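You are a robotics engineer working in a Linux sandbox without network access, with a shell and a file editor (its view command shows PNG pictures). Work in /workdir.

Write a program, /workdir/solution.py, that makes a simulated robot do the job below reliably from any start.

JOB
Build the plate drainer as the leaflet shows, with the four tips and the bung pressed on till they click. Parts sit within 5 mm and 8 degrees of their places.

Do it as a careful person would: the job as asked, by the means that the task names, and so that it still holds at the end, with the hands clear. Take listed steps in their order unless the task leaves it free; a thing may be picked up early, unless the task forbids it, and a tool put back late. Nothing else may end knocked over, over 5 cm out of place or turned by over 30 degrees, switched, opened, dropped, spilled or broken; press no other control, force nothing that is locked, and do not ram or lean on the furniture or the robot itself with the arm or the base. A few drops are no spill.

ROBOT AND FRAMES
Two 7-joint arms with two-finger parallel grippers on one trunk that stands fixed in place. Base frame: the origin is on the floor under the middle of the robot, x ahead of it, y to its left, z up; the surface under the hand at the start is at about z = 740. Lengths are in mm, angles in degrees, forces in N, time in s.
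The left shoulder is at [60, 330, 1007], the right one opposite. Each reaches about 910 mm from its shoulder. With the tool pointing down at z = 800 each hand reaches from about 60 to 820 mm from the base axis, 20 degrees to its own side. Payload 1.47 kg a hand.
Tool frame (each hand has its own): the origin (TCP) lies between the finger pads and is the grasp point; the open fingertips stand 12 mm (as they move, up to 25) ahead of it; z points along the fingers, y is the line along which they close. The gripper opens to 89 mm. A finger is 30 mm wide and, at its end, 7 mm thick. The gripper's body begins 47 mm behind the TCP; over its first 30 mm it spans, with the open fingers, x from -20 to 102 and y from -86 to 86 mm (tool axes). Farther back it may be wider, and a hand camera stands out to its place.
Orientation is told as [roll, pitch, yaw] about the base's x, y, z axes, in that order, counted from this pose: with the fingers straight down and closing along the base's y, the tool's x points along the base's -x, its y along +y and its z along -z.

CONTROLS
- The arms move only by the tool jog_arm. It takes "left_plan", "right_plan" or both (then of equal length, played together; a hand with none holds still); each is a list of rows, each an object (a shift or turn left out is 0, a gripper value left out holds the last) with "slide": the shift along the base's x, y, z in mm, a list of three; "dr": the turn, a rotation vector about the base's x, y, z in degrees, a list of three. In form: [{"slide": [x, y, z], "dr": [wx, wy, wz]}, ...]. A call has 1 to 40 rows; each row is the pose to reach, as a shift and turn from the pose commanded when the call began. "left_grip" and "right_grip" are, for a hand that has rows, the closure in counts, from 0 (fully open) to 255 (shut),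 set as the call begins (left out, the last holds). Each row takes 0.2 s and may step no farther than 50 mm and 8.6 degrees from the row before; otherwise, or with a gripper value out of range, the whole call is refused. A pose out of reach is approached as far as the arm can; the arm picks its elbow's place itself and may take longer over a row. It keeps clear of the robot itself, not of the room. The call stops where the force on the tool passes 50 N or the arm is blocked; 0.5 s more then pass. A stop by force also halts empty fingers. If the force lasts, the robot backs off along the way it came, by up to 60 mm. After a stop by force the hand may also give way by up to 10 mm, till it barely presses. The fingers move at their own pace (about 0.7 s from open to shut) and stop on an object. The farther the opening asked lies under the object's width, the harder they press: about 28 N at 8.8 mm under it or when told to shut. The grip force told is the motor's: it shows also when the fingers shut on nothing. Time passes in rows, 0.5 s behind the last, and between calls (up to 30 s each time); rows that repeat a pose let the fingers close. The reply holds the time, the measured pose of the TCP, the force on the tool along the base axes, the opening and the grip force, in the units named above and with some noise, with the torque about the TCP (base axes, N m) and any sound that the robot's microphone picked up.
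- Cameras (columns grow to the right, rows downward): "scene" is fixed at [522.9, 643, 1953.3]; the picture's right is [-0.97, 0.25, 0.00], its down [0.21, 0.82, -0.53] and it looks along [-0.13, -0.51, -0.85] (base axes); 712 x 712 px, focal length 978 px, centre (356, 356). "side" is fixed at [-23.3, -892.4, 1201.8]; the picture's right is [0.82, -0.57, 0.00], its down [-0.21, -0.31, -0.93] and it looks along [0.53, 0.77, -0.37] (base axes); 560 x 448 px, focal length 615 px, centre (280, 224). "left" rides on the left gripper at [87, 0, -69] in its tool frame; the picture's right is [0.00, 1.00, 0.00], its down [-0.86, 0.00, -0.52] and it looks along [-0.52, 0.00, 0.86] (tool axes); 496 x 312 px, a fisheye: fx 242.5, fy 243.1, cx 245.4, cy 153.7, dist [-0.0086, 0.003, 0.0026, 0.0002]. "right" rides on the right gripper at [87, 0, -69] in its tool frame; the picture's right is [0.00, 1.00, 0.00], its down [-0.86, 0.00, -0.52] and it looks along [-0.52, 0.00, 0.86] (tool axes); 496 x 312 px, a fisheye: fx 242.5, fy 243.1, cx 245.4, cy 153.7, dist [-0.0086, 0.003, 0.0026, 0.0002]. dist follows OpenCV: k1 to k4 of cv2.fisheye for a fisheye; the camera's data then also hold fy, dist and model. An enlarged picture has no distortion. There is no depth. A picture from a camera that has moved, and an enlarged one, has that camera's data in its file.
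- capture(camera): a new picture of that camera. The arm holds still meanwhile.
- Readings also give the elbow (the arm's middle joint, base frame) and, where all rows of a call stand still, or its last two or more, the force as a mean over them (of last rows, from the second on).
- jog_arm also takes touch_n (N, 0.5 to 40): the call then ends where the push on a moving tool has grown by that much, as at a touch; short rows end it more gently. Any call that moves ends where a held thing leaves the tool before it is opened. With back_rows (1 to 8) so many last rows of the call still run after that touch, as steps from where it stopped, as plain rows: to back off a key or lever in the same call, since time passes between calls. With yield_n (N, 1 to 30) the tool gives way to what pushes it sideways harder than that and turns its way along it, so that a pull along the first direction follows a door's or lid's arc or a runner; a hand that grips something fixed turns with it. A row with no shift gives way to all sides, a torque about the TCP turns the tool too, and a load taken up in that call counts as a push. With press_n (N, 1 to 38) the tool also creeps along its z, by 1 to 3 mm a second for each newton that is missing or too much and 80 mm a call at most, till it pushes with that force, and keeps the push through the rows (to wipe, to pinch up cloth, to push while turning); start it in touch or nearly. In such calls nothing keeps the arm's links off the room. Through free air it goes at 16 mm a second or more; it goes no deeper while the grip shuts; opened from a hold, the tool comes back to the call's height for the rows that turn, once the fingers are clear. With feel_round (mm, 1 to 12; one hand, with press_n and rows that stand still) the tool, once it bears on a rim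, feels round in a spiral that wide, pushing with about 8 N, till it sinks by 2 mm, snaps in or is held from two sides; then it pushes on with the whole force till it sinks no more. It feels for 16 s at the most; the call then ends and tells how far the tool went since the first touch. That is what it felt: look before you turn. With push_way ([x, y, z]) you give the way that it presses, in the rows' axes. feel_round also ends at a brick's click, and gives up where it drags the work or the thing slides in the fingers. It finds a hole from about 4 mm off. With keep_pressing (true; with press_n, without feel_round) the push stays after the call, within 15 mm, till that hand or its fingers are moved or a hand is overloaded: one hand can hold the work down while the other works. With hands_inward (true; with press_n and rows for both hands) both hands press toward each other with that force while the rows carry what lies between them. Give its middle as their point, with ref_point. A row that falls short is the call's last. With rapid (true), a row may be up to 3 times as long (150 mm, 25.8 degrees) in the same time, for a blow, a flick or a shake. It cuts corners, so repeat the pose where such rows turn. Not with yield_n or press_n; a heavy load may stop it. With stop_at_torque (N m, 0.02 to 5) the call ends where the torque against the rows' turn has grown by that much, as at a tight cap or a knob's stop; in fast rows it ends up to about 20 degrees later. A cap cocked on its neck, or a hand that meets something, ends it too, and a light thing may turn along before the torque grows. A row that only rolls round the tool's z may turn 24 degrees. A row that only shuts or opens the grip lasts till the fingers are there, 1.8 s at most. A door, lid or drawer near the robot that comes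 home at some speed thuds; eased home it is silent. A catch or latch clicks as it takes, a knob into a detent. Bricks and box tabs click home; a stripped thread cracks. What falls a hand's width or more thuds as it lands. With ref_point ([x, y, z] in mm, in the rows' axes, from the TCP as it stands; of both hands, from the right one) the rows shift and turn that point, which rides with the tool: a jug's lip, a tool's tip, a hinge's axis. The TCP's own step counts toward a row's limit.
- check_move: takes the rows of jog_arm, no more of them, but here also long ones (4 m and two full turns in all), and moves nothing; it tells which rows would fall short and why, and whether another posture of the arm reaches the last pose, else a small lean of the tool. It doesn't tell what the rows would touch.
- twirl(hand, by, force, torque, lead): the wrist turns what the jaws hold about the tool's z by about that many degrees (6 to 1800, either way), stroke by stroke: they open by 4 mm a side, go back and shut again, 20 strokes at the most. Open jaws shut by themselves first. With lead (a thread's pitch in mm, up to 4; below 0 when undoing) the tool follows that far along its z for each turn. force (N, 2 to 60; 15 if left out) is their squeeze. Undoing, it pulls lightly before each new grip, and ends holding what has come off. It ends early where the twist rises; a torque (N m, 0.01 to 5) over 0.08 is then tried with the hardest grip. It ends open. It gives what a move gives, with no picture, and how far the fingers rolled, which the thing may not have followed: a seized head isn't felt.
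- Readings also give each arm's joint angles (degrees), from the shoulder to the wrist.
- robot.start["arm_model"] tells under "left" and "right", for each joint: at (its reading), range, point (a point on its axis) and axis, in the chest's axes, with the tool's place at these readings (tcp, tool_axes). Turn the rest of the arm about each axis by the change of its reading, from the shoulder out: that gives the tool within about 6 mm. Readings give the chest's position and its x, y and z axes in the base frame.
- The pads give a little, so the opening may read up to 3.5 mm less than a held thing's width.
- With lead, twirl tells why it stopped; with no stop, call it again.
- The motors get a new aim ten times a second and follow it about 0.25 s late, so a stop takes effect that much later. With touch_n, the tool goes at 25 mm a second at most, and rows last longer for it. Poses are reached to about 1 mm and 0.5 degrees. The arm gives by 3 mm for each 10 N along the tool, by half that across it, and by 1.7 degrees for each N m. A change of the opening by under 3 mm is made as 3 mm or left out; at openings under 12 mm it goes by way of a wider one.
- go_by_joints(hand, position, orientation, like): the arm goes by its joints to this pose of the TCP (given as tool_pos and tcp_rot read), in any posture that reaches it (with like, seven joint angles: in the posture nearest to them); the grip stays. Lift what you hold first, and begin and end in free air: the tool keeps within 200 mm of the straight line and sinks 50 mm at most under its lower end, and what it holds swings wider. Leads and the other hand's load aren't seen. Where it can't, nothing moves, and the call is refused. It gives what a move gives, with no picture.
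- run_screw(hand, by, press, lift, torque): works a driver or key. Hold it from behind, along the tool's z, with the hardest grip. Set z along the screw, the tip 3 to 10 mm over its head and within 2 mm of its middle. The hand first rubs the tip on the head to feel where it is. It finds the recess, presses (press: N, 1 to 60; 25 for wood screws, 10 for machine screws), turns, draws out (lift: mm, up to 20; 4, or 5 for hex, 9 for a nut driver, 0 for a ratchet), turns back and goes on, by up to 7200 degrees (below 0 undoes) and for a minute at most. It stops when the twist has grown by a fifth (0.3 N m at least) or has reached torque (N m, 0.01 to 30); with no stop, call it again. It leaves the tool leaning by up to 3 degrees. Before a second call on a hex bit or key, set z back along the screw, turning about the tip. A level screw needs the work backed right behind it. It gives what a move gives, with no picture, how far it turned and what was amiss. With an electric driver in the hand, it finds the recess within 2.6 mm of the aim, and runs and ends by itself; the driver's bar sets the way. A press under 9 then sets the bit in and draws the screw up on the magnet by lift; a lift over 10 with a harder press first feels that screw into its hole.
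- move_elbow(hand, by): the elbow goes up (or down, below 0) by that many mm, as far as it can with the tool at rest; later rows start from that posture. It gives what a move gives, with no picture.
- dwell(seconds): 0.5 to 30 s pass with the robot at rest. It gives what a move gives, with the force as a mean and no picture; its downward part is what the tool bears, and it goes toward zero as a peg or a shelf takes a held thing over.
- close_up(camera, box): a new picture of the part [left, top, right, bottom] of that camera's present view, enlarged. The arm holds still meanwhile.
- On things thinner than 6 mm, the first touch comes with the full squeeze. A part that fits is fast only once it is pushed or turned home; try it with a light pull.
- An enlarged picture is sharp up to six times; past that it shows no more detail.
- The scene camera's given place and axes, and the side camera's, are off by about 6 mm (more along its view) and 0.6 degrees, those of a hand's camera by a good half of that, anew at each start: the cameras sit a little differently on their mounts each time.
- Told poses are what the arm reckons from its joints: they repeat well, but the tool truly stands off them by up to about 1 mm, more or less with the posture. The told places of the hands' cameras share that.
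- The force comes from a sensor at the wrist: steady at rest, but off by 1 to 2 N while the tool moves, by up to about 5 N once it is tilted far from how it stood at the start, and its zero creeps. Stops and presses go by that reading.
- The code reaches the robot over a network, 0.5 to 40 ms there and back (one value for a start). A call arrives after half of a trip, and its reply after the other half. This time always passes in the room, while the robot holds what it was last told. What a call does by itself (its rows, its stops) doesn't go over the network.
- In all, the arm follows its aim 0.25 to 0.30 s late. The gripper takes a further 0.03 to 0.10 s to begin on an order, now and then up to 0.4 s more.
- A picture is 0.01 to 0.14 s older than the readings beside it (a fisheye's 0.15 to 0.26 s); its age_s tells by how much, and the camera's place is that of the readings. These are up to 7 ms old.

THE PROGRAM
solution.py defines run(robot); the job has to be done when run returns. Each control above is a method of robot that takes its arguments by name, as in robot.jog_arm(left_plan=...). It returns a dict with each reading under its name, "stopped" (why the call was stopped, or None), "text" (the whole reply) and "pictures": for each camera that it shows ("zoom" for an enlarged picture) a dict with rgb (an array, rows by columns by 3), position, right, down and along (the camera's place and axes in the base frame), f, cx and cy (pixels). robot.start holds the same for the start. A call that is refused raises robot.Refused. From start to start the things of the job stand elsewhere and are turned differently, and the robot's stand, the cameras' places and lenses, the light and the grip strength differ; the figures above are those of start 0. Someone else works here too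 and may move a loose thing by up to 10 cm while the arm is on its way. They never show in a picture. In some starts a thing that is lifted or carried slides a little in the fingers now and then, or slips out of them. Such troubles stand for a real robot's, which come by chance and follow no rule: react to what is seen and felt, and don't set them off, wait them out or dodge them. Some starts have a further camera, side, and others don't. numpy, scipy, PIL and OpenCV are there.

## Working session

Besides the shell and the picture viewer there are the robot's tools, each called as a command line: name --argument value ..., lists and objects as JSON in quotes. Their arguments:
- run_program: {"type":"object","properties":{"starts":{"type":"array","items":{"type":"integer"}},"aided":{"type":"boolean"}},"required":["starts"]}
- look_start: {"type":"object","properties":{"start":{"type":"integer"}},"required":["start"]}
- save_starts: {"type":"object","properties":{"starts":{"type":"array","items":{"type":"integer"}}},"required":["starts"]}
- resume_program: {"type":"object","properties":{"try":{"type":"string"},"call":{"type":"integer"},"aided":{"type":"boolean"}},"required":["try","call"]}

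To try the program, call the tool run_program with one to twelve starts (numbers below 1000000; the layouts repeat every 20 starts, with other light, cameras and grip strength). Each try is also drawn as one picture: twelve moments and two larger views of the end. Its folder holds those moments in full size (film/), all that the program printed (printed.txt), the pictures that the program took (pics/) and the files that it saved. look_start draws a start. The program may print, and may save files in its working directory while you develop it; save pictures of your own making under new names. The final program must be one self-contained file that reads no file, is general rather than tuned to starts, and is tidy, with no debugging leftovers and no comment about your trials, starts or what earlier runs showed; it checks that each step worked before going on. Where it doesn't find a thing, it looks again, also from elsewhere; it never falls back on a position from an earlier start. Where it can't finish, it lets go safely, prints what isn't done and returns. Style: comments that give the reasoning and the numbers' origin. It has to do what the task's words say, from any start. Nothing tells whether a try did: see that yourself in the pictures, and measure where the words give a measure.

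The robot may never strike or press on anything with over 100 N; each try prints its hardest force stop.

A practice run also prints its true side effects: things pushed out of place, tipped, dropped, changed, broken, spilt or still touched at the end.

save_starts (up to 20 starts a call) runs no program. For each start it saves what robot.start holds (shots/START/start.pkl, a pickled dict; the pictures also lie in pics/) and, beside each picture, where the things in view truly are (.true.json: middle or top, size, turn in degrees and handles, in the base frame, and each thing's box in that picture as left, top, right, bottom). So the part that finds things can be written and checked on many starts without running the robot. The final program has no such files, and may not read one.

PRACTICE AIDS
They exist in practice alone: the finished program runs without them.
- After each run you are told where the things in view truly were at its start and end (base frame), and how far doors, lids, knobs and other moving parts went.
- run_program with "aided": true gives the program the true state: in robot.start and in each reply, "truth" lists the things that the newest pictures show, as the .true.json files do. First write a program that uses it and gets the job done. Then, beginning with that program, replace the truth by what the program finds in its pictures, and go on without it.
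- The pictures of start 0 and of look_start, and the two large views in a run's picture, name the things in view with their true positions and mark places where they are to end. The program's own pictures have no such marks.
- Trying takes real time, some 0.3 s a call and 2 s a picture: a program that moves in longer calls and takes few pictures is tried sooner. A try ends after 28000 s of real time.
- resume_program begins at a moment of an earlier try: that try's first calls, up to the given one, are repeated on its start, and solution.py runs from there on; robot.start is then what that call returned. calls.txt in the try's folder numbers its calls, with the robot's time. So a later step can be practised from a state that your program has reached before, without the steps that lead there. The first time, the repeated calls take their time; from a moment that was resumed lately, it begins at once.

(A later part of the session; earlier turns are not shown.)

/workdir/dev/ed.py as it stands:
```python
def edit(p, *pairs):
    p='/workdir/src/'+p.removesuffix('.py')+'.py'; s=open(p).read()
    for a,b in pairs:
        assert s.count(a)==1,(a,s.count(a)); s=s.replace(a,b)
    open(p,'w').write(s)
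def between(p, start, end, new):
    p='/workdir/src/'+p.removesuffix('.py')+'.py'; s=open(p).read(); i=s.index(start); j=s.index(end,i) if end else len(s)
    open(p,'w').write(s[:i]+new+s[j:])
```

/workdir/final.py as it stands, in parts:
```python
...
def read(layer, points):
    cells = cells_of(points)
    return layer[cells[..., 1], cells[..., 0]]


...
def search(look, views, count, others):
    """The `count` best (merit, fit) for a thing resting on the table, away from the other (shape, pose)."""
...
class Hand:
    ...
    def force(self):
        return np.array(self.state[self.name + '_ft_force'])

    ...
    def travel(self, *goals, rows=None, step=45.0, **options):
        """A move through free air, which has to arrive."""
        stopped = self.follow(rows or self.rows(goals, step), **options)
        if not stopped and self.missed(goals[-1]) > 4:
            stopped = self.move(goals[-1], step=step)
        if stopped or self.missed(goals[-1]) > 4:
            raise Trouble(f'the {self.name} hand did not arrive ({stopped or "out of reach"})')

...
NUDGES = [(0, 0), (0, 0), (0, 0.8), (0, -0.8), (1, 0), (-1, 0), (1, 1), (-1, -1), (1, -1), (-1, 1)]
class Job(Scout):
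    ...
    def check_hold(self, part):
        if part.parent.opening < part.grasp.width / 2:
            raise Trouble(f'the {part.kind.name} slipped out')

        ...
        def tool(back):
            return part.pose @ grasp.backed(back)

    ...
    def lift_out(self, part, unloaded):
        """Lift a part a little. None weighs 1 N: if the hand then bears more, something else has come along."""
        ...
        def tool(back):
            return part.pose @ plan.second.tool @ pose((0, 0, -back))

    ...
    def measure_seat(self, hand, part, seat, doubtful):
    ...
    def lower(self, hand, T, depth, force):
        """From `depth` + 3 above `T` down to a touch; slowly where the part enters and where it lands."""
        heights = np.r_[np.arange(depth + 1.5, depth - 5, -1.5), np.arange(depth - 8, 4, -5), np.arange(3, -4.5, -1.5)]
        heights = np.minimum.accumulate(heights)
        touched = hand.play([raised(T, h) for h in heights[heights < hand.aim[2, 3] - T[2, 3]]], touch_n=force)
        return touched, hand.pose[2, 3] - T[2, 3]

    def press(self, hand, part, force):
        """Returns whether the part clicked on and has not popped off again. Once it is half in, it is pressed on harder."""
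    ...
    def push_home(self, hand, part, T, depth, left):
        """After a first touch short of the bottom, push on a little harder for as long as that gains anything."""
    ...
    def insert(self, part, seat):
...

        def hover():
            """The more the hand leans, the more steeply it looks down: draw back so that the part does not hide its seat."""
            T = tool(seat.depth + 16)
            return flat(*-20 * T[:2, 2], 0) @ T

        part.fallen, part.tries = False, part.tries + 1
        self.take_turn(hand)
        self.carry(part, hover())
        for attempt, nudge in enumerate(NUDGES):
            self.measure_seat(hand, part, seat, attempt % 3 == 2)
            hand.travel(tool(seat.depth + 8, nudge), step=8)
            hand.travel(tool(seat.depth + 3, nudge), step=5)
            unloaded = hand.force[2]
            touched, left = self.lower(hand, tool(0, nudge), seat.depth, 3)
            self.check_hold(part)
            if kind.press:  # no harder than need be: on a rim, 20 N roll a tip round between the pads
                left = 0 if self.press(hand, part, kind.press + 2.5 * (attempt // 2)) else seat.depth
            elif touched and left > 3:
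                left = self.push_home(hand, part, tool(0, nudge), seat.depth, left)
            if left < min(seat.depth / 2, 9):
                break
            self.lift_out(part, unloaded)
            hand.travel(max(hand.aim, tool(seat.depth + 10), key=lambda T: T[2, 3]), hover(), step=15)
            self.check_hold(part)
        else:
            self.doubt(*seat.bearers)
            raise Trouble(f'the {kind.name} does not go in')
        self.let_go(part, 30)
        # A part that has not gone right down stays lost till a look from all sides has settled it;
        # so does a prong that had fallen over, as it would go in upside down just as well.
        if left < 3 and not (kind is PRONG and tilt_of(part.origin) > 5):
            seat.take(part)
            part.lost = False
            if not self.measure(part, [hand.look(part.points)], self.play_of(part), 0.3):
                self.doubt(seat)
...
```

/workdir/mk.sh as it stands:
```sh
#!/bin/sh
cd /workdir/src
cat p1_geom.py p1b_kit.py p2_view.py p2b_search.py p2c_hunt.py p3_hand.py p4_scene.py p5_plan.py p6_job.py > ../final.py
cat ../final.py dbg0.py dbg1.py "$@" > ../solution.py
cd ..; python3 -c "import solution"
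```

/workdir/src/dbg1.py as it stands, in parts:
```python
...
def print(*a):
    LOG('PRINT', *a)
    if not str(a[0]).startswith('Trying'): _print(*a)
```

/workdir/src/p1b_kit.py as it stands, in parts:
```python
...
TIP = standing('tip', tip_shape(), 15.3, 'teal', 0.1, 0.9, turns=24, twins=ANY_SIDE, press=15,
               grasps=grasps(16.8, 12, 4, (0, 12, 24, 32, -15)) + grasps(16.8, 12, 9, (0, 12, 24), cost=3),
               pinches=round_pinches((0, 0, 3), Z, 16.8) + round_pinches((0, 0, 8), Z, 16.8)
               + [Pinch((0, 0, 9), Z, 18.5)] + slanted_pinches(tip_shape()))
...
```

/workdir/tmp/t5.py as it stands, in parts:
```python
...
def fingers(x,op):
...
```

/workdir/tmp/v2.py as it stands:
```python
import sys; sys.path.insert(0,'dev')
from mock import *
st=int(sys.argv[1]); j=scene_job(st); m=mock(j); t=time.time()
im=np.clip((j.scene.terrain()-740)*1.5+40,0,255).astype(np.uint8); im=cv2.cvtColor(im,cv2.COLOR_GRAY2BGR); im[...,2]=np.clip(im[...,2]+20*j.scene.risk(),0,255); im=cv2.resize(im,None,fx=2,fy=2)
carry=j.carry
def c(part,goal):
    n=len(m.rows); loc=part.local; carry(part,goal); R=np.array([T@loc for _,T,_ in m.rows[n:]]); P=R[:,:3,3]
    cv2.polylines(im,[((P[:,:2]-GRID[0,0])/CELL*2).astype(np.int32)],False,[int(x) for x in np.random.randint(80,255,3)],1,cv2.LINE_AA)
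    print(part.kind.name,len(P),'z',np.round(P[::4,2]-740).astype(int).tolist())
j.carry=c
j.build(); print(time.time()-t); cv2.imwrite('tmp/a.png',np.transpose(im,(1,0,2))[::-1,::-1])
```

```bash
cd /workdir && for s in 29 44; do n=$(grep -n "not in the fingers" runs/024_start$s/log.txt | head -1 | cut -d: -f1); m=$(head -$n runs/024_start$s/log.txt | grep -n "== insert" | tail -1 | cut -d: -f1); sed -n "$((m-3)),$((n))p" runs/024_start$s/log.txt | sed 's/J\[[^]]*\] P\[[^]]*\]//' | grep -v "look v" | cut -c1-170; echo; done
```

```text
   r t569.9 n3 [281.0, 83.6, 793.8] hd90 ln0 miss [-0.3, 0.1, -0.0, -0.2, -0.0, 0.2] F [-0.1, 0.1, 0.0] op 28.8   
   r t572.1 n8 [281.3, 83.8, 769.6] hd90 ln0 miss [-0.1, 0.4, 0.0, -0.2, -0.0, 0.2] F [-0.2, 0.1, 0.0] op 28.8  {'touch_n': 4} 
   r t573.2 n2 [281.3, 83.8, 769.5] hd90 ln0 miss [-0.0, 0.2, 0.1, -0.1, -0.0, 0.1] F [-0.2, 0.1, -0.2] op 16.8   
== insert tip t=573
   r t578.7 n21 [505.8, 91.3, 906.9] hd45 ln0 miss [-0.1, 0.1, -0.1, -0.1, 0.2, -0.2] F [-0.2, 0.4, -0.5] op 16.8   
   r t580.6 n7 [546.1, 24.1, 906.8] hd33 ln0 miss [0.3, -0.3, 0.2, 0.1, 0.1, -0.0] F [-0.1, 0.3, -0.2] op 16.8   
     fit base [119] sup 0.72 n 529 [-0.5, 0.6, -0.0, -0.0, -0.1, 0.3]
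     fit prong [120] sup 0.76 n 60 [0.3, 0.1, 0.0, 0.6, 0.9, 0.0]
     fit tip [120] sup 0.82 n 59 [-0.2, 0.0, 0.3, 0.0, 0.1, 0.0]
     fit tip [120] sup 0.84 n 59 [-1.0, 0.0, 1.1, 0.0, 1.2, -0.0]
   r t582.2 n3 [544.6, 22.4, 898.8] hd34 ln0 miss [-0.5, -0.6, 0.1, 0.1, 0.1, -0.2] F [-0.3, 0.1, -0.1] op 16.8   
   r t583.1 n2 [545.9, 21.7, 894.0] hd34 ln0 miss [0.2, 0.7, -0.1, 0.1, 0.2, -0.2] F [-0.3, 0.2, -0.2] op 16.8   
   r t584.6 n10 [545.6, 22.6, 890.7] hd33 ln0 miss [0.4, -0.2, -12.8, 0.1, 0.1, 0.3] F [-0.2, 0.3, 0.7] op 16.8  {'touch_n': 3} ['stopped in row 5 (right hand): the force
   LOWER touched True left 9.8 of 10.0
   r t586.8 n8 [547.9, 24.2, 884.5] hd33 ln1 miss [2.8, -0.1, 6.2, 0.0, 0.9, -0.0] F [0.1, 0.2, 13.0] op 16.8  {'press_n': 15.0, 'push_way': [0, 0, -1]} 
   r t589.0 n8 [548.1, 25.8, 884.6] hd33 ln1 miss [1.0, -1.2, -0.1, -0.1, 0.3, -0.0] F [0.1, 0.3, 17.8] op 16.8  {'press_n': 18.0, 'push_way': [0, 0, -1]} 
   r t591.1 n8 [549.4, 25.8, 883.9] hd33 ln1 miss [1.1, 0.7, 0.7, 0.0, 0.2, 0.0] F [-0.2, 0.0, 21.2] op 16.8  {'press_n': 21.0, 'push_way': [0, 0, -1]} 
   r t593.2 n8 [549.7, 26.8, 882.1] hd33 ln1 miss [0.8, -0.7, 1.8, 0.0, -0.1, -0.0] F [0.1, 0.0, 23.6] op 16.8  {'press_n': 24.0, 'push_way': [0, 0, -1]} 
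   r t594.4 n3 [547.9, 25.4, 882.4] hd33 ln1 miss [-2.4, 0.2, 6.7, 0.0, -0.5, -0.0] F [0.3, 0.6, 15.1] op 16.8   
   r t595.5 n3 [547.2, 24.6, 882.6] hd33 ln0 miss [-1.1, 0.3, 4.3, -0.0, -0.4, -0.0] F [0.0, 0.4, 10.4] op 16.8   
   r t596.7 n3 [546.6, 23.8, 882.6] hd33 ln0 miss [-1.0, 0.3, 3.1, 0.0, -0.2, -0.0] F [0.0, 0.4, 7.0] op 16.8   
   r t597.9 n3 [545.9, 23.0, 883.2] hd33 ln0 miss [-1.0, 0.3, 1.5, 0.0, -0.2, -0.0] F [-0.1, 0.2, 4.7] op 16.8   
   r t599.0 n3 [546.0, 22.6, 883.3] hd33 ln0 miss [-0.6, 0.5, 2.1, 0.0, -0.2, -0.0] F [-0.1, 0.1, 3.5] op 16.8   
   r t600.1 n3 [546.1, 22.9, 883.3] hd33 ln0 miss [-0.1, 0.1, 2.1, -0.0, -0.2, -0.0] F [-0.2, 0.2, 2.7] op 16.8   
   r t601.7 n5 [545.3, 22.7, 894.3] hd33 ln0 miss [-0.8, -0.2, 2.0, 0.0, -0.2, 0.0] F [0.0, 0.2, -0.1] op 16.8   
   r t603.0 n4 [545.3, 21.9, 905.6] hd34 ln0 miss [-0.2, 0.2, 1.3, 0.0, -0.2, -0.2] F [-0.2, 0.1, -0.2] op 16.8   
     fit base [121] sup 0.74 n 544 [0.3, -0.3, 0.0, -0.0, -0.2, -0.0]
     fit prong [122] sup 0.74 n 57 [0.2, 0.1, 0.0, 0.2, 0.3, 0.0]
     fit tip [122] sup 0.35 n 59 [-1.5, 0.0, -1.4, -0.0, -0.1, -0.0]
   l t606.4 n12 [505.4, 169.9, 1021.5] hd105 ln28 miss [-0.4, -0.6, 0.6, 0.1, 0.4, -0.1] F [-0.1, 0.1, 0.2] op 88.8   
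     fit tip [122, 123] sup 0.43 n 58 [-2.5, 0.0, -0.9, 0.0, 2.6, -0.0]
   l t609.4 n12 [329.6, 500.3, 1029.8] hd30 ln0 miss [-0.2, -0.5, 0.2, -0.2, -0.0, 0.3] F [0.1, 0.1, 0.0] op 88.8   
!! TROUBLE in insert the tip is not in the fingers as it was

   r t473.7 n3 [319.0, 270.6, 792.9] hd120 ln12 miss [-0.4, 0.2, 0.2, -0.2, 0.1, -0.2] F [-0.7, -0.2, 0.2] op 28.8   
   r t475.7 n7 [318.6, 271.1, 770.4] hd120 ln12 miss [0.2, 0.1, 0.4, -0.2, 0.1, -0.2] F [-0.6, -0.4, 0.3] op 28.8  {'touch_n': 4} 
   r t476.9 n2 [318.6, 271.0, 770.4] hd120 ln12 miss [0.0, 0.0, 0.2, -0.1, 0.0, -0.1] F [-0.7, -0.2, 0.2] op 16.8   
== insert tip t=477
   r t482.3 n21 [523.5, 144.7, 907.1] hd47 ln12 miss [-0.2, 0.2, 0.0, -0.2, -0.1, 0.3] F [-0.7, -0.3, 0.1] op 16.8   
   r t483.3 n2 [523.4, 145.0, 907.1] hd47 ln12 miss [-0.1, -0.1, 0.0, -0.2, 0.0, 0.3] F [-0.7, -0.1, 0.1] op 16.8   
     fit base [101] sup 0.76 n 434 [-0.5, 0.5, -0.3, -0.0, -0.0, 0.0]
     fit prong [102] sup 0.91 n 79 [0.2, 0.1, -0.0, 0.1, 0.1, 0.0]
     fit tip [102] sup 0.78 n 62 [-0.0, 0.0, 0.6, 0.1, 0.1, 0.0]
     fit tip [102] sup 0.78 n 64 [-1.0, 0.1, 1.5, 0.1, 1.2, 0.0]
   r t484.9 n3 [526.5, 148.8, 899.9] hd48 ln12 miss [0.4, -0.3, -0.2, 0.5, 0.0, -0.1] F [-0.5, -0.1, 0.0] op 16.8   
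   r t486.1 n3 [526.7, 148.6, 895.4] hd48 ln12 miss [0.5, 0.0, -0.7, 0.0, 0.1, -0.2] F [-0.6, -0.3, 0.0] op 16.8   
   r t487.8 n10 [526.6, 148.5, 891.3] hd48 ln12 miss [2.8, 0.0, -12.3, 0.0, 0.1, -0.2] F [-0.5, -0.3, 0.6] op 16.8  {'touch_n': 3} ['stopped in row 6 (right hand): the fo
   LOWER touched True left 9.6 of 10.0
   r t489.9 n8 [527.9, 150.8, 884.8] hd48 ln13 miss [1.2, -0.6, 6.9, 0.0, 0.9, 0.0] F [-0.7, 0.0, 12.9] op 16.8  {'press_n': 15.0, 'push_way': [0, 0, -1]} 
   r t492.1 n8 [528.9, 152.1, 884.2] hd48 ln14 miss [1.5, -0.1, 1.0, -0.0, 0.5, 0.0] F [-0.4, 0.4, 18.1] op 16.8  {'press_n': 18.0, 'push_way': [0, 0, -1]} 
   r t494.3 n8 [529.0, 153.2, 883.4] hd48 ln14 miss [0.7, -0.7, 1.0, 0.0, 0.3, 0.0] F [-0.2, 0.5, 21.0] op 16.8  {'press_n': 21.0, 'push_way': [0, 0, -1]} 
   r t496.5 n8 [529.5, 154.1, 881.2] hd47 ln14 miss [0.4, -0.2, 2.4, -0.1, -0.0, 0.4] F [0.1, 0.9, 22.6] op 16.8  {'press_n': 24.0, 'push_way': [0, 0, -1]} 
   r t497.6 n3 [529.0, 151.7, 881.3] hd47 ln13 miss [-3.6, 1.2, 6.0, 0.0, -0.6, -0.0] F [-0.1, 0.5, 16.3] op 16.8   
   r t498.8 n3 [527.7, 150.9, 881.5] hd47 ln13 miss [-2.5, -0.4, 4.2, 0.0, -0.3, -0.0] F [0.2, 0.4, 10.7] op 16.8   
   r t500.0 n3 [527.5, 150.1, 881.4] hd47 ln13 miss [-1.4, 0.4, 3.1, -0.0, -0.3, -0.0] F [-0.2, 0.6, 7.7] op 16.8   
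   r t501.2 n3 [527.0, 149.5, 881.6] hd47 ln12 miss [-1.2, 0.0, 1.9, 0.0, -0.4, -0.0] F [-0.4, 0.1, 4.8] op 16.8   
   r t502.4 n3 [526.4, 148.7, 881.5] hd47 ln12 miss [-1.9, 0.1, 2.2, 0.0, -0.3, -0.0] F [-0.4, 0.2, 3.6] op 16.8   
   r t503.5 n3 [526.5, 148.9, 881.6] hd47 ln12 miss [0.0, -0.1, 1.0, -0.0, -0.0, -0.0] F [-0.4, 0.1, 2.9] op 16.8   
   r t505.1 n5 [526.5, 147.6, 891.9] hd47 ln12 miss [-1.3, 0.8, 2.0, 0.1, -0.2, -0.0] F [-0.6, 0.0, 0.0] op 16.8   
   r t506.5 n4 [523.3, 146.0, 907.3] hd48 ln12 miss [0.2, -0.7, 0.4, 0.1, -0.2, -0.2] F [-0.4, -0.2, 0.0] op 16.8   
     fit base [103] sup 0.75 n 425 [-0.4, -0.6, -0.4, -0.0, -0.0, -0.0]
     fit prong [104] sup 0.90 n 76 [0.5, 0.4, -0.0, -0.3, 0.0, 0.0]
     fit tip [104] sup 0.32 n 59 [-2.2, -0.1, -1.9, 0.0, -0.2, -0.0]
   l t510.1 n13 [450.3, 287.5, 1021.3] hd120 ln28 miss [0.6, 0.3, 0.3, -0.1, -0.2, -0.0] F [0.0, -0.6, 0.8] op 88.0   
     fit tip [104, 105] sup 0.51 n 59 [-3.3, -0.0, 1.4, 0.0, -10.4, 0.0]
     fit tip [104] sup 0.50 n 64 [-0.2, 0.0, 0.2, 0.0, -0.2, 0.0]
   l t513.5 n13 [330.5, 499.3, 1030.1] hd30 ln0 miss [0.1, 0.9, -0.1, -0.1, -0.3, 0.1] F [-0.1, -0.6, 0.3] op 88.0   
   r t514.7 n3 [526.3, 147.8, 901.9] hd48 ln23 miss [-0.3, 0.0, -0.5, 0.0, 0.1, -0.1] F [-0.4, -0.3, -0.1] op 16.8   
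   r t515.9 n3 [526.6, 148.3, 896.4] hd48 ln23 miss [0.0, -0.1, 0.2, 0.0, -0.0, -0.1] F [-0.2, -0.3, 0.3] op 16.8   
   r t518.2 n10 [527.1, 149.1, 888.1] hd47 ln23 miss [3.8, -0.3, -6.6, -0.2, 0.3, 0.3] F [-0.6, -0.2, 0.9] op 16.8  {'touch_n': 3} ['stopped in row 9 (right hand): the fo
   LOWER touched True left 4.5 of 10.0
   r t520.4 n8 [528.9, 151.9, 887.1] hd47 ln24 miss [2.6, -0.6, 2.2, -0.1, 1.1, -0.2] F [0.0, 0.2, 14.4] op 16.8  {'press_n': 15.0, 'push_way': [0, 0, -1]} 
   r t521.5 n3 [528.6, 150.9, 887.3] hd47 ln24 miss [-2.5, 0.4, 3.4, -0.0, -0.4, 0.1] F [-0.1, 0.0, 10.7] op 16.8   
   r t522.7 n3 [527.7, 150.0, 887.2] hd47 ln23 miss [-2.5, -0.1, 2.5, 0.1, -0.3, -0.0] F [0.0, -0.1, 8.0] op 16.8   
   r t523.9 n3 [527.5, 149.5, 887.2] hd47 ln23 miss [-1.4, 0.2, 2.0, 0.0, -0.2, -0.0] F [-0.4, -0.1, 5.9] op 16.8   
   r t525.1 n3 [527.1, 149.3, 887.5] hd47 ln23 miss [-1.7, -0.1, 2.2, 0.0, -0.3, -0.0] F [-0.4, -0.3, 4.0] op 16.8   
   r t526.2 n3 [526.9, 148.9, 887.6] hd47 ln23 miss [-0.8, 0.1, 0.8, -0.0, -0.1, -0.0] F [-0.3, -0.4, 2.9] op 16.8   
   r t527.4 n3 [526.2, 148.1, 886.0] hd47 ln23 miss [-2.4, 0.1, 2.3, -0.0, -0.2, -0.0] F [-0.4, -0.2, 0.0] op 16.8   
   r t529.0 n5 [526.6, 147.9, 898.3] hd47 ln23 miss [0.2, 0.4, -0.2, 0.0, 0.1, 0.0] F [-0.3, -0.2, -0.3] op 16.8   
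   r t530.4 n4 [521.8, 143.0, 910.6] hd48 ln23 miss [1.0, -0.0, -0.7, -0.0, 0.1, -0.2] F [-0.5, -0.2, -0.2] op 16.8   
     fit base [106] sup 0.86 n 268 [0.1, 0.5, -0.1, -0.0, -0.0, 0.0]
     fit prong [107] sup 0.89 n 66 [0.1, 0.0, 0.0, 0.3, 0.0, 0.0]
     fit tip [107] sup 0.50 n 65 [-0.0, -0.1, 0.2, 0.1, -0.2, 0.0]
   l t534.0 n13 [449.0, 283.8, 1023.3] hd120 ln28 miss [-0.2, -0.3, -0.0, 0.1, 0.0, 0.1] F [0.0, -0.4, 1.1] op 88.0   
     fit tip [107, 108] sup 0.47 n 70 [1.7, -0.1, -1.0, 0.1, -3.2, 0.0]
   l t537.3 n13 [329.9, 500.1, 1029.6] hd30 ln0 miss [-0.0, -0.1, 0.4, -0.1, -0.1, 0.2] F [0.2, -0.1, 0.7] op 88.0   
   r t538.5 n3 [527.2, 148.3, 901.5] hd48 ln23 miss [-0.1, -0.1, 0.4, -0.0, -0.1, -0.1] F [-0.4, -0.4, 0.1] op 16.8   
   r t539.5 n2 [527.1, 148.5, 897.4] hd48 ln23 miss [0.4, -0.3, -0.4, -0.0, -0.1, -0.2] F [-0.3, 0.1, 0.0] op 16.8   
   r t541.9 n10 [527.7, 148.6, 887.0] hd48 ln23 miss [3.0, 0.1, -5.4, -0.0, -0.1, -0.2] F [-0.5, 0.0, 0.1] op 16.8  {'touch_n': 3} ['stopped in row 9 (right hand): the fo
   LOWER touched True left 3.1 of 10.0
   r t544.1 n8 [529.9, 152.0, 881.0] hd48 ln24 miss [1.4, -0.7, 7.1, 0.2, 1.5, 0.2] F [-0.6, -0.3, 16.8] op 16.8  {'press_n': 17.5, 'push_way': [0, 0, -1]} 
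   r t546.3 n8 [530.2, 152.9, 880.5] hd48 ln25 miss [0.6, -0.4, 0.8, 0.0, 0.4, -0.1] F [-0.2, -0.1, 20.6] op 16.8  {'press_n': 20.5, 'push_way': [0, 0, -1]} 
   r t548.5 n8 [531.8, 154.1, 880.0] hd48 ln25 miss [1.6, 0.4, 1.3, 0.0, 0.3, 0.0] F [0.1, 0.7, 23.7] op 16.8  {'press_n': 23.5, 'push_way': [0, 0, -1]} 
   r t550.6 n8 [531.6, 155.1, 879.4] hd48 ln25 miss [0.3, -0.8, 0.8, -0.0, 0.3, 0.0] F [0.4, 0.8, 26.4] op 16.8  {'press_n': 26.5, 'push_way': [0, 0, -1]} 
   r t551.8 n3 [530.6, 152.9, 879.6] hd48 ln24 miss [-5.4, 0.7, 6.0, 0.1, -0.7, 0.0] F [0.1, 0.5, 18.6] op 16.8   
   r t553.0 n3 [529.3, 151.3, 879.8] hd48 ln24 miss [-4.1, 0.1, 4.0, -0.0, -0.6, 0.1] F [0.0, 0.0, 12.8] op 16.8   
   r t554.2 n3 [528.5, 149.9, 879.8] hd48 ln24 miss [-3.0, 0.4, 2.9, 0.0, -0.3, 0.0] F [-0.2, 0.0, 8.7] op 16.8   
   r t555.4 n3 [528.7, 149.6, 879.9] hd48 ln23 miss [-1.1, 0.4, 2.3, 0.0, -0.2, 0.0] F [-0.3, 0.1, 6.8] op 16.8   
   r t556.5 n3 [528.1, 149.2, 880.3] hd48 ln23 miss [-1.3, -0.2, 1.2, 0.0, -0.2, 0.0] F [-0.3, 0.1, 4.5] op 16.8   
   r t557.7 n3 [528.3, 149.1, 880.4] hd48 ln23 miss [-1.1, 0.1, 1.8, -0.0, -0.2, 0.0] F [-0.2, -0.1, 3.5] op 16.8   
   r t559.3 n5 [527.5, 147.5, 889.4] hd48 ln23 miss [-3.3, 0.6, 3.0, 0.1, -0.4, 0.1] F [-0.5, -0.3, -0.1] op 16.8   
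   r t560.7 n4 [521.1, 142.5, 910.0] hd48 ln23 miss [0.0, -0.1, -0.1, -0.0, 0.2, -0.2] F [-0.5, -0.2, 0.0] op 16.8   
     fit base [109] sup 0.86 n 267 [0.0, -0.1, -0.0, -0.0, -0.0, 0.0]
     fit prong [110] sup 0.89 n 62 [0.0, 0.0, -0.0, -0.0, -0.0, -0.0]
     fit tip [110] sup 0.41 n 65 [0.3, -0.1, -0.4, -0.0, 0.2, 0.0]
   l t564.2 n13 [448.4, 283.3, 1022.8] hd120 ln28 miss [-0.2, -0.3, -0.1, -0.3, -0.1, -0.1] F [-0.2, -0.6, 1.1] op 88.0   
     fit tip [110, 111] sup 0.47 n 67 [3.0, 0.0, -3.2, 0.1, -0.1, 0.0]
   l t567.5 n13 [330.3, 500.0, 1030.3] hd30 ln0 miss [0.3, 0.2, -0.3, 0.1, -0.0, -0.1] F [0.0, -0.1, 0.6] op 88.0   
!! TROUBLE in insert the tip is not in the fingers as it was
```

```bash
cd /workdir && cat > tmp/z2.py <<'E'
import glob,re,collections,numpy as np
res=collections.defaultdict(list)
for d in sorted(glob.glob('runs/02[0-4]_*')+glob.glob('runs/01[6-9]_*')):
    try: L=open(d+'/log.txt').read().split('\n')
    except: continue
    kind=None; first=False
    for i,l in enumerate(L):
        w=l.split()
        if not w: continue
        if w[0]=='==' and w[1]=='insert': kind=w[2]; n=0
        if w[0]=='LOWER' and kind in('tip','bung'):
            n+=1; ok=False; z0=float(re.search(r', ([\d.]+)\] hd',L[i-1])[1]); z1=None; np_=0
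            for m in L[i+1:i+14]:
                if 'look' in m or '==' in m: break
                if 'press_n' in m and not ok:
                    np_+=1
                    if z1 is None: z1=float(re.search(r', ([\d.]+)\] hd',m)[1])
                if 'snap' in m: ok=True
            if z1: res[kind].append((float(w[4]),ok,n,z0-z1,np_,d[5:]))
for k,v in res.items():
    print(k,len(v))
    for lo in np.arange(4,12,0.5):
        s=[x for x in v if lo<=x[0]<lo+0.5 and x[2]==1]
        if s: print('  left %.1f n %d ok %d'%(lo,len(s),sum(x[1] for x in s)), 'presses',collections.Counter(x[4] for x in s if x[1]), [(x[5],round(x[3],1)) for x in s if not x[1]])
E
python3 tmp/z2.py
```

```text
bung 39
  left 7.5 n 2 ok 2 presses Counter({1: 2}) []
  left 8.0 n 11 ok 11 presses Counter({1: 11}) []
  left 8.5 n 12 ok 10 presses Counter({1: 10}) [('020_start13', 2.4), ('024_start29', 3.0)]
  left 9.0 n 10 ok 9 presses Counter({1: 9}) [('023_start13', 8.5)]
  left 9.5 n 1 ok 1 presses Counter({1: 1}) []
tip 237
  left 4.5 n 1 ok 0 presses Counter() [('023_start11', 0.8)]
  left 5.5 n 2 ok 2 presses Counter({1: 2}) []
  left 6.0 n 2 ok 2 presses Counter({1: 2}) []
  left 6.5 n 11 ok 11 presses Counter({1: 11}) []
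  left 7.0 n 50 ok 48 presses Counter({1: 48}) [('023_start12', 0.6), ('023_start12', 0.4)]
  left 7.5 n 42 ok 39 presses Counter({1: 39}) [('023_start11', 0.7), ('023_start12', 1.2), ('023_start12', 0.8)]
  left 8.0 n 15 ok 9 presses Counter({1: 9}) [('021_start11', 0.7), ('023_start11', 0.6), ('023_start11', 0.8), ('023_start11', 0.9), ('023_start11', 0.9), ('023_start12', 0.8)]
  left 8.5 n 5 ok 2 presses Counter({1: 2}) [('018_start5', 0.8), ('023_start12', 1.3), ('023_start12', 1.1)]
  left 9.0 n 6 ok 2 presses Counter({1: 2}) [('018_start6', 0.7), ('020_start13', 3.9), ('020_start15', 1.0), ('020_start16', 1.6)]
  left 9.5 n 2 ok 0 presses Counter() [('024_start29', 6.2), ('024_start44', 6.5)]
```

```bash
cd /workdir && cat > tmp/z3.py <<'E'
import glob,re,collections,sys,numpy as np
res=collections.defaultdict(list)
for d in sorted(sum([glob.glob('runs/%s_*'%a) for a in sys.argv[1:]],[])):
    L=open(d+'/log.txt').read().split('\n'); cur=None
    for i,l in enumerate(L):
        w=l.split()
        if not w: continue
        if w[0]=='==' and w[1]=='insert': cur=[0,d[5:]]; res[w[2]].append(cur); new=True
        elif w[0]=='==': cur=None
        elif cur and w[0]=='look': new=True
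        elif cur and w[0]=='LOWER' and new: cur[0]+=1; new=False
for k,v in res.items(): print(k,sorted(collections.Counter(x[0] for x in v).items()),[x[1] for x in v if x[0]>3])
E
python3 tmp/z3.py 020 024; n=$(grep -n "== insert divider" runs/024_start28/log.txt | tail -1 | cut -d: -f1); sed -n "$n,$((n+140))p" runs/024_start28/log.txt | sed 's/J\[[^]]*\] P\[[^]]*\]//' | grep -v "look v\|fit base" | cut -c1-125 | head -75
```

```text
rail [(0, 1), (1, 46)] []
hoop [(0, 4), (1, 136), (2, 1), (3, 1)] []
bung [(1, 21), (2, 1), (3, 1)] []
prong [(0, 1), (1, 92)] []
tip [(0, 16), (1, 88), (2, 2), (3, 1)] []
holder [(1, 19), (2, 3)] []
divider [(1, 41), (2, 3), (3, 1)] []
== insert divider t=670
   l t674.5 n19 [414.3, -10.0, 962.3] hd-92 ln0 miss [-0.1, 0.2, 0.1, 0.0, -0.1, 0.1] F [0.0, 0.2, -0.8] op 4.0   
     fit holder [141, 142] sup 0.85 n 257 [0.0, 0.7, 0.1, -0.1, 0.0, -0.0]
     fit divider [141, 142] sup 0.92 n 184 [0.2, -0.1, -0.2, -0.1, -0.0, -0.0]
     fit divider [141, 142] sup 0.92 n 182 [0.8, -0.1, -0.7, -0.1, -0.3, -0.0]
   l t676.3 n2 [415.1, -9.7, 954.4] hd-92 ln0 miss [0.1, -0.3, 0.2, -0.1, -0.1, 0.1] F [0.1, -0.1, -0.7] op 4.0   
   l t677.3 n2 [415.1, -9.3, 950.0] hd-91 ln0 miss [-0.3, -0.3, -0.4, 0.1, 0.2, -0.4] F [0.1, 0.2, -0.6] op 4.0   
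   l t678.6 n25 [414.9, -9.7, 948.3] hd-92 ln0 miss [0.0, -0.2, -87.2, 0.0, -0.1, 0.0] F [0.3, 0.5, 0.3] op 4.0  {'touch_n': 
   LOWER touched True left 84.2 of 82.5
   l t680.0 n25 [415.1, -10.0, 948.3] hd-92 ln0 miss [0.3, -0.4, -87.2, 0.1, -0.2, -0.1] F [-0.1, 0.1, -0.2] op 4.0  {'touch_
   LOWER touched True left 84.2 of 82.5
   l t681.9 n25 [414.6, -9.8, 944.4] hd-92 ln0 miss [0.1, 0.1, -83.3, -0.2, 0.4, 0.0] F [-0.1, 0.3, 0.5] op 4.0  {'touch_n': 
   LOWER touched True left 80.3 of 82.5
   l t683.2 n22 [414.1, -10.2, 944.4] hd-92 ln0 miss [0.5, 0.6, -83.3, 0.3, 0.3, 0.0] F [-0.1, 0.0, 0.4] op 4.0  {'touch_n': 
   LOWER touched True left 80.3 of 82.5
   l t684.7 n5 [414.5, -9.6, 956.8] hd-92 ln0 miss [-0.6, -0.4, -0.4, -0.3, -0.5, 0.0] F [0.1, -0.1, -0.6] op 4.0   
   l t686.1 n4 [414.4, -8.7, 962.9] hd-92 ln0 miss [-0.9, 0.4, -0.3, -0.3, 0.1, -0.1] F [0.2, 0.0, -0.5] op 4.0   
     fit holder [144, 145] sup 0.85 n 259 [0.2, -0.1, 0.0, 0.1, 0.0, 0.0]
     fit divider [144, 145] sup 0.93 n 214 [0.2, 0.0, -0.2, -0.4, -0.1, -0.0]
     fit divider [144, 145] sup 0.76 n 230 [0.3, 0.0, -1.1, -0.4, 4.8, -0.0]
   l t688.1 n3 [414.7, -8.9, 953.7] hd-91 ln1 miss [-0.2, -0.1, 0.4, 0.1, 0.2, -0.1] F [-0.2, 0.2, -0.6] op 4.0   
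   l t689.0 n2 [415.1, -8.9, 948.9] hd-92 ln1 miss [-0.3, -0.5, 0.2, 0.1, 0.2, -0.0] F [0.1, 0.2, -0.9] op 4.0   
   l t690.1 n25 [414.6, -9.2, 948.4] hd-92 ln0 miss [0.1, -0.7, -87.8, -0.1, -0.3, -0.1] F [0.1, 0.1, 0.1] op 4.0  {'touch_n'
   LOWER touched True left 84.8 of 82.5
   l t691.5 n25 [414.9, -9.0, 948.6] hd-91 ln1 miss [-0.1, -0.9, -88.0, 0.1, 0.1, -0.1] F [0.1, 0.2, -0.7] op 4.0  {'touch_n'
   LOWER touched True left 85.0 of 82.5
   l t693.3 n25 [414.8, -9.5, 944.5] hd-91 ln1 miss [0.4, -0.8, -83.9, 0.1, 0.2, -0.1] F [0.1, 0.0, 0.2] op 4.0  {'touch_n': 
   LOWER touched True left 80.9 of 82.5
   l t698.4 n22 [414.8, -9.1, 864.7] hd-92 ln1 miss [-0.0, -0.2, -4.1, 0.1, 0.2, 0.5] F [-0.2, 0.2, 0.3] op 4.0  {'touch_n': 
   LOWER touched True left 1.1 of 82.5
   l t699.5 n2 [414.9, -9.1, 864.7] hd-92 ln1 miss [-0.0, -0.1, 0.0, -0.0, -0.0, -0.0] F [0.0, 0.1, -0.5] op 15.9   
   l t701.1 n5 [414.2, -8.2, 894.4] hd-92 ln1 miss [-0.8, 0.7, 0.3, -0.0, -0.0, -0.0] F [0.0, -0.1, -0.7] op 15.9   
   l t702.1 n2 [414.2, -8.9, 908.9] hd-92 ln1 miss [0.3, 0.3, 0.2, 0.1, -0.0, -0.1] F [0.1, 0.1, -0.3] op 15.9   
     fit divider [146] sup 0.90 n 134 [0.1, -0.6, 0.0, -0.1, 0.1, -0.1]
== inspect  t=702
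   snap 20
   l t703.9 n5 [378.8, 76.4, 909.5] hd-120 ln0 miss [-0.4, -0.2, -0.5, 0.0, 0.0, -0.0] F [0.2, 0.1, 0.2] op 88.8   
   l t706.9 n12 [478.2, 58.2, 909.2] hd-40 ln0 miss [-0.2, -0.6, -0.2, -0.0, -0.2, -0.4] F [0.2, 0.2, -0.4] op 88.8   
   l t709.8 n11 [476.4, 155.5, 908.3] hd40 ln0 miss [-0.3, -0.1, 0.7, 0.0, -0.1, 0.1] F [0.1, 0.1, -0.2] op 88.8   
   l t712.2 n9 [347.4, 124.2, 909.0] hd100 ln0 miss [-0.1, -0.2, 0.0, -0.3, -0.0, 0.2] F [0.0, 0.0, -0.1] op 88.8   
     fit rail [147, 148, 149, 150] sup 0.76 n 933 [-0.5, 0.2, -0.4, -0.1, 0.2, 0.0]
     fit rail [147, 148, 149, 150] sup 0.73 n 878 [0.0, 0.4, -0.2, 0.6, 0.1, -0.2]
     fit hoop [147, 148, 149, 150] sup 0.56 n 526 [0.3, -0.2, -0.4, -0.0, 0.9, -0.0]
     fit hoop [147, 148, 149, 150] sup 0.57 n 502 [0.0, -0.0, -0.5, 0.0, 0.7, 0.2]
     fit hoop [147, 148, 149, 150] sup 0.58 n 503 [0.1, -0.2, -0.4, -2.0, 1.1, 0.2]
     fit hoop [147, 148, 149, 150] sup 0.57 n 522 [0.3, -0.2, -0.3, 0.1, 0.9, -0.2]
     fit hoop [147, 148, 149, 150] sup 0.56 n 424 [0.4, 0.1, -0.2, -0.2, 0.8, -0.0]
     fit hoop [147, 148, 149, 150] sup 0.64 n 376 [0.1, 0.1, -0.5, 0.3, 0.5, 0.0]
     fit bung [147, 148, 149, 150] sup 0.59 n 179 [-0.1, -0.0, -0.1, 0.0, -0.0, -0.0]
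     fit prong [147, 148, 149, 150] sup 0.62 n 219 [-0.2, 0.2, -0.0, -0.3, -0.0, 0.0]
     fit prong [147, 148, 149, 150] sup 0.61 n 244 [-0.1, 0.2, -0.0, -0.3, -0.6, 0.0]
     fit prong [147, 148, 149, 150] sup 0.69 n 214 [-0.1, 0.1, -0.0, 0.5, -0.7, 0.0]
     fit prong [147, 148, 149, 150] sup 0.78 n 194 [0.1, 0.0, 0.0, 0.1, -0.2, -0.0]
     fit tip [147, 148, 149, 150] sup 0.64 n 143 [0.2, -0.4, -0.1, 0.6, 0.3, -0.0]
     fit tip [147, 148, 149, 150] sup 0.61 n 320 [-0.5, -0.5, -0.1, 0.7, -0.2, 0.0]
     fit tip [147, 148, 149, 150] sup 0.54 n 242 [-0.5, -0.6, -0.1, 0.4, -0.4, 0.0]
     fit tip [147, 148, 149, 150] sup 0.65 n 226 [-0.5, -0.9, -0.2, 0.6, -0.6, -0.0]
     fit holder [147, 148, 149, 150] sup 0.77 n 602 [0.1, 0.3, 0.4, -0.2, 0.1, -0.3]
     fit divider [147, 148, 149, 150] sup 0.62 n 425 [0.5, 0.5, -0.3, 0.0, 0.0, 0.0]
     fit divider [147, 148, 149, 150] sup 0.65 n 396 [0.3, 0.1, -0.2, 0.0, -0.0, -0.1]
PRINT The plate drainer is built.
   l t720.7 n10 [329.7, 500.6, 1030.4] hd30 ln0 miss [0.0, -0.7, -0.4, 0.1, 0.1, -0.0] F [0.0, 0.0, -0.3] op 88.8   
```

```bash
cd /workdir && cat > tmp/edit.py <<'E'
import sys; sys.path.insert(0,'dev')
from ed import *
edit('p6_job',
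("""        self.carry(part, hover())
        for attempt, nudge in enumerate(NUDGES):
            self.measure_seat(hand, part, seat, attempt % 3 == 2)
            hand.travel(tool(seat.depth + 8, nudge), step=8)
            hand.travel(tool(seat.depth + 3, nudge), step=5)
            unloaded = hand.force[2]
            touched, left = self.lower(hand, tool(0, nudge), seat.depth, 3)
            self.check_hold(part)
            if kind.press:  # no harder than need be: on a rim, 20 N roll a tip round between the pads
                left = 0 if self.press(hand, part, kind.press + 2.5 * (attempt // 2)) else seat.depth
            elif touched and left > 3:
                left = self.push_home(hand, part, tool(0, nudge), seat.depth, left)
            if left < min(seat.depth / 2, 9):
                break
            self.lift_out(part, unloaded)
""","""        self.carry(part, hover())
        left = 0
        for attempt, nudge in enumerate(NUDGES):
            # A part that touched well above the mouth has slid in the fingers.
            self.measure_seat(hand, part, seat, attempt % 3 == 2 or left > seat.depth + 4)
            unloaded = hand.force[2]
            hand.travel(tool(seat.depth + 8, nudge), step=8)
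            hand.travel(tool(seat.depth + 3, nudge), step=5)
            touched, left = self.lower(hand, tool(0, nudge), seat.depth, 3)
            self.check_hold(part)
            # A tip goes 2 mm onto its prong before it binds. On the rim, a push would roll it round between the pads.
            on_rim = kind is TIP and left > seat.depth - 1 and attempt % 3 < 2
            if kind.press and not on_rim:
                left = 0 if self.press(hand, part, kind.press + 2.5 * (attempt // 3)) else seat.depth
            elif not kind.press and touched and left > 3:
                left = self.push_home(hand, part, tool(0, nudge), seat.depth, left)
            if left < min(seat.depth / 2, 9):
                break
            self.lift_out(part, unloaded)
"""))
E
python3 tmp/edit.py && ./mk.sh && python3 tmp/v2.py 3 | tail -2; grep -n "press=" src/p1b_kit.py | cut -c1-200; time python3 tmp/x1.py 'range(30)' prong tip 2>&1 | tail -12 | cut -c1-400
```

```text
divider 20 z [15, 37, 40, 101, 110]
12.079201698303223
111:BUNG = standing('bung', bung_shape(), 21, 'dark', 0.3, 1.15, turns=24, twins=ANY_SIDE, press=24,
118:TIP = standing('tip', tip_shape(), 15.3, 'teal', 0.1, 0.9, turns=24, twins=ANY_SIDE, press=15,
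Still running in the background as job /tmp/bash_jobs.1000/0e40bfa06795 (pid 9935).
```

```bash
cd /workdir && cat src/p3_hand.py; cat /tmp/bash_jobs.1000/0e40bfa06795/stdout | tail -5
```

```text
# ---------------------------------------------------------------- the arms

class Hand:
    """One arm with its gripper and camera. `state` holds the newest readings and is shared by both."""

    def __init__(self, robot, name, state):
        self.robot, self.name, self.state = robot, name, state
        model = robot.start['arm_model'][name]
        self.shoulder = np.add(state['chest position'], model['point'][0])
        self.side = 1 if name == 'left' else -1
        self.rest = tool_pose((330, 500 * self.side, 1030), 30 * self.side)  # out of the other hand's way
        self.roll_sign = -np.sign(np.dot(model['axis'][6], model['tool_axes'][2]))
        picture = robot.start['pictures'].get(name) or robot.capture(camera=name)['pictures'][name]
        camera = pose(picture['position'])
        camera[:3, :3] = Rotation.from_matrix(np.transpose([picture[k] for k in ('right', 'down', 'along')])).as_matrix()
        self.mount, self.lens, self.aim = inv(self.pose) @ camera, picture, self.pose
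        self.grey = np.array([168, 174, 190])  # how the base's floor shows, till it has been measured
        self.knocks = 0

    @property
    def pose(self):
        T = pose(self.state[self.name + '_tool_pos'])
        T[:3, :3] = Rotation.from_euler('xyz', self.state[self.name + '_tcp_rot'], degrees=True).as_matrix() * (-1, 1, -1)
        return T

    @property
    def opening(self):
        return self.state[self.name + '_opening']

    @property
    def force(self):
        return np.array(self.state[self.name + '_ft_force'])

    @property
    def joints(self):
        return self.state[self.name + '_joint angles']

    @property
    def strained(self):
        """Joints 1 and 3 wind up against each other as the hand goes round and round, and the wrist may flip over."""
        return max(abs(self.joints[k]) for k in (0, 2, 4)) > 120 or self.joints[5] < 0

    def bearing(self, T):
        return np.degrees(np.arctan2(T[..., 1, 3] - self.shoulder[1], T[..., 0, 3] - self.shoulder[0]))

    def posture(self, T):
        """The stretch from shoulder to wrist, and the angles of joints 5 to 7 if the elbow is up.

        By the arm model the upper arm is 298 mm long and the forearm 351 mm, with its axis 13 degrees
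        steeper than that line; the wrist lies 247 mm behind the TCP and 76 mm off the tool's axis.
        """
        x, z = T[..., :3, 0], T[..., :3, 2]
        behind = T[..., :3, 3] - 247 * z - self.shoulder
        forearm = unit(behind) - 0.7 * Z
        for _ in range(3):
            hinge = unit(np.cross(forearm, z))
            wrist = behind - 76 * np.cross(z, hinge)
            stretch, level = norm(wrist, axis=-1), unit(wrist * (1, 1, 0))
            pitch = np.arcsin(wrist[..., 2] / stretch) - np.radians(13) \
                - np.arccos(np.minimum((351 ** 2 + stretch ** 2 - 298 ** 2) / (2 * 351 * stretch), 1))
            forearm = level * np.cos(pitch)[..., None] + Z * np.sin(pitch)[..., None]
        roll = np.degrees(np.arctan2((x * hinge).sum(-1), (x * np.cross(z, hinge)).sum(-1)))
        return stretch, angle_between(hinge, np.cross(Z, level)), angle_between(forearm, z), roll

    def roll(self, T):
        return self.posture(T)[3]

    def effort(self, T):
        """A cost that grows toward the ends of the arm's reach (139 to 649 mm to the wrist) and of the wrist's turns.
        With joint 6 straight the wrist would flip over."""
        stretch, swivel, bend, roll = self.posture(T)
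        body, tilt = T[..., :2, 3] - 120 * T[..., :2, 2], tilt_of(T @ DOWN)
        apart = norm(body - self.shoulder[:2] * (1, -1), axis=-1)  # the other shoulder is in the way within 200 mm
        excesses = (stretch - 560) / 35, (330 - stretch) / 45, (300 - apart) / 40, (swivel - 65) / 20, (42 - bend) / 12, (bend - 115) / 12
        cost = sum(np.maximum(excess, 0) ** 2 for excess in excesses) + (roll / 105) ** 4 + (tilt / 55) ** 4
        possible = (165 < stretch) & (stretch < 636) & (apart > 220) & (swivel < 105) & (bend > 12) & (abs(roll) < 150) & (tilt < 95)
        return np.where(possible, cost, np.inf)

    def within_reach(self, T):
        """The pose, drawn toward the shoulder as far as need be."""
        T = T.copy()
        for _ in range(60):
            if self.posture(T)[0] > 628:
                T[:2, 3] += 0.015 * (self.shoulder - T[:3, 3])[:2]
        return T

    def call(self, control, **arguments):
        try:
            return getattr(self.robot, control)(**arguments)
        except self.robot.Refused as refusal:
            raise Trouble(f'{control} was refused: {refusal}') from None

    def plan_for(self, rows):
        plan, last = [], np.zeros(3)
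        for T in rows:
            turn = twist(T @ inv(self.aim))[3:]
            last = min(turn, turn - 360 * unit(turn), key=lambda vector: norm(vector - last))  # on past half a turn
            plan.append({'slide': (T[:3, 3] - self.aim[:3, 3]).tolist(), 'dr': last.tolist()})
        return {self.name + '_plan': plan}

    def play(self, rows, opening=None, **options):
        """One jog through these tool poses. Returns why it stopped, or None."""
        if opening is not None:
            options[self.name + '_grip'] = int(np.clip(round(255 * (1 - opening / 89.3)), 0, 255))
        self.state.update(self.call('jog_arm', **self.plan_for(rows), **options))
        # Rows count from the commanded pose, which is not told. Joint friction keeps the tool up to
        # 0.5 mm off it, either way; taking over half of each miss corrects that without hunting.
        miss = twist(inv(rows[-1]) @ self.pose)
        astray = self.state['stopped'] or 'press_n' in options or norm(miss) > 2.5
        self.aim = self.pose if astray else rows[-1] @ pose(miss[:3] / 2, miss[3:] / 2)
        if 'passed its limit' in (self.state['stopped'] or ''):
            self.knocks += 1
            if self.knocks > 1:
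                raise Hopeless(f'the {self.name} hand keeps running into something')
        return self.state['stopped']

    def numbers(self, goals):
        """Place, tilt and heading of the present aim and of each goal. Between these the tool moves evenly;
        the headings are counted on so that the wrist turns the way that its range allows."""
        poses = np.array([self.aim, *goals])
        near = self.bearing(poses) + np.r_[self.roll_sign * self.joints[6], self.roll(poses[1:])]
        headings = near + wrap(yaw_of(poses @ DOWN) - near)
        return np.array([np.r_[T[:3, 3], twist(flat(0, 0, 0, -yaw) @ T @ DOWN)[3:], yaw] for T, yaw in zip(poses, headings)])

    @staticmethod
    def pose_of(numbers):
        return flat(*numbers[:3], numbers[6]) @ pose(turn=numbers[3:6]) @ DOWN

    def rows_along(self, numbers, step, turn=8):
        """Evenly spaced rows along a line through the numbers, from behind the first to the last."""
        steps = np.diff(numbers, axis=0)
        counts = np.r_[0, np.cumsum(np.maximum(norm(steps[:, :3], axis=1) / step, norm(steps[:, 3:], axis=1) / turn) + 1e-6)]
        at = np.linspace(0, counts[-1], int(counts[-1]) + 2)[1:]
        return [self.pose_of(row) for row in np.transpose([np.interp(at, counts, column) for column in numbers.T])]

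    def rows(self, goals, step, turn=8):
        """Through the goals in straight lines. The arm lags, so a repeated row keeps each corner."""
        numbers = self.numbers(goals)
        return [T for k, goal in enumerate(goals) for T in self.rows_along(numbers[k:k + 2], step, turn) + [goal]]

    def can_follow(self, rows):
        """From its present posture; a check takes 40 rows at most."""
        return 'fall short' not in self.call('check_move', **self.plan_for(rows[::-1 - len(rows) // 40][::-1]))['text']

    def missed(self, T):
        return norm(self.pose[:3, 3] - T[:3, 3])

    def follow(self, rows, opening=None, **options):
        """Returns why it stopped, or None."""
        for k in range(0, len(rows), 21):  # 21 rows turn by less than 180 degrees
            if self.play(rows[k:k + 21], opening, **options):
                return self.state['stopped']
            if self.missed(rows[k:k + 21][-1]) > 20:
                return 'out of reach'
        return None

    def move(self, *goals, step=45.0, **options):
        return self.follow(self.rows(goals, step), **options)

    def travel(self, *goals, rows=None, step=45.0, **options):
        """A move through free air, which has to arrive."""
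        stopped = self.follow(rows or self.rows(goals, step), **options)
        if not stopped and self.missed(goals[-1]) > 4:
            stopped = self.move(goals[-1], step=step)
        if stopped or self.missed(goals[-1]) > 4:
            raise Trouble(f'the {self.name} hand did not arrive ({stopped or "out of reach"})')

    def unwind(self):
        """To its place of rest by the joints, into the posture that has the elbow up and all joints near mid range."""
        if self.aim[2, 3] < self.rest[2, 3] - 20:  # the tool may sink by 50 mm on the way
            self.move(raised(self.aim, self.rest[2, 3] - self.aim[2, 3]))
        angles = Rotation.from_matrix(self.rest[:3, :3] * (-1, 1, -1)).as_euler('xyz', degrees=True)
        with contextlib.suppress(Trouble):  # where it finds no way, nothing moves
            self.state.update(self.call('go_by_joints', hand=self.name, position=self.rest[:3, 3].tolist(),
                                        orientation=angles.tolist(), like=[-30, -30, 0, 135, 0, 75, 0]))
            self.aim = self.pose
        if self.missed(self.rest) > 20:
            raise Trouble(f'the {self.name} hand cannot get back to its place of rest')

    def grip(self, opening):
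        self.play([self.aim] * 2, opening)

    def look(self, points=None):
        """A wide picture, or one enlarged (six times at most) to just hold these points."""
        if points is None:
            return View(self, self.call('capture', camera=self.name)['pictures'][self.name])
        wide = View(self, self.lens)
        pixels = np.clip(wide.project(points), 0, wide.size)
        half = np.clip(np.ptp(pixels, axis=0).max() / 2 + 12, wide.size[0] / 12, wide.size[1] / 2)
        middle = np.clip((pixels.min(0) + pixels.max(0)) / 2, half, wide.size - half)
        box = [int(v) for v in (*(middle - half), *(middle + half))]
        return View(self, self.call('close_up', camera=self.name, box=box)['pictures']['zoom'])
divider 20 z [15, 37, 40, 101, 110]
12.079201698303223
111:BUNG = standing('bung', bung_shape(), 21, 'dark', 0.3, 1.15, turns=24, twins=ANY_SIDE, press=24,
118:TIP = standing('tip', tip_shape(), 15.3, 'teal', 0.1, 0.9, turns=24, twins=ANY_SIDE, press=15,
```

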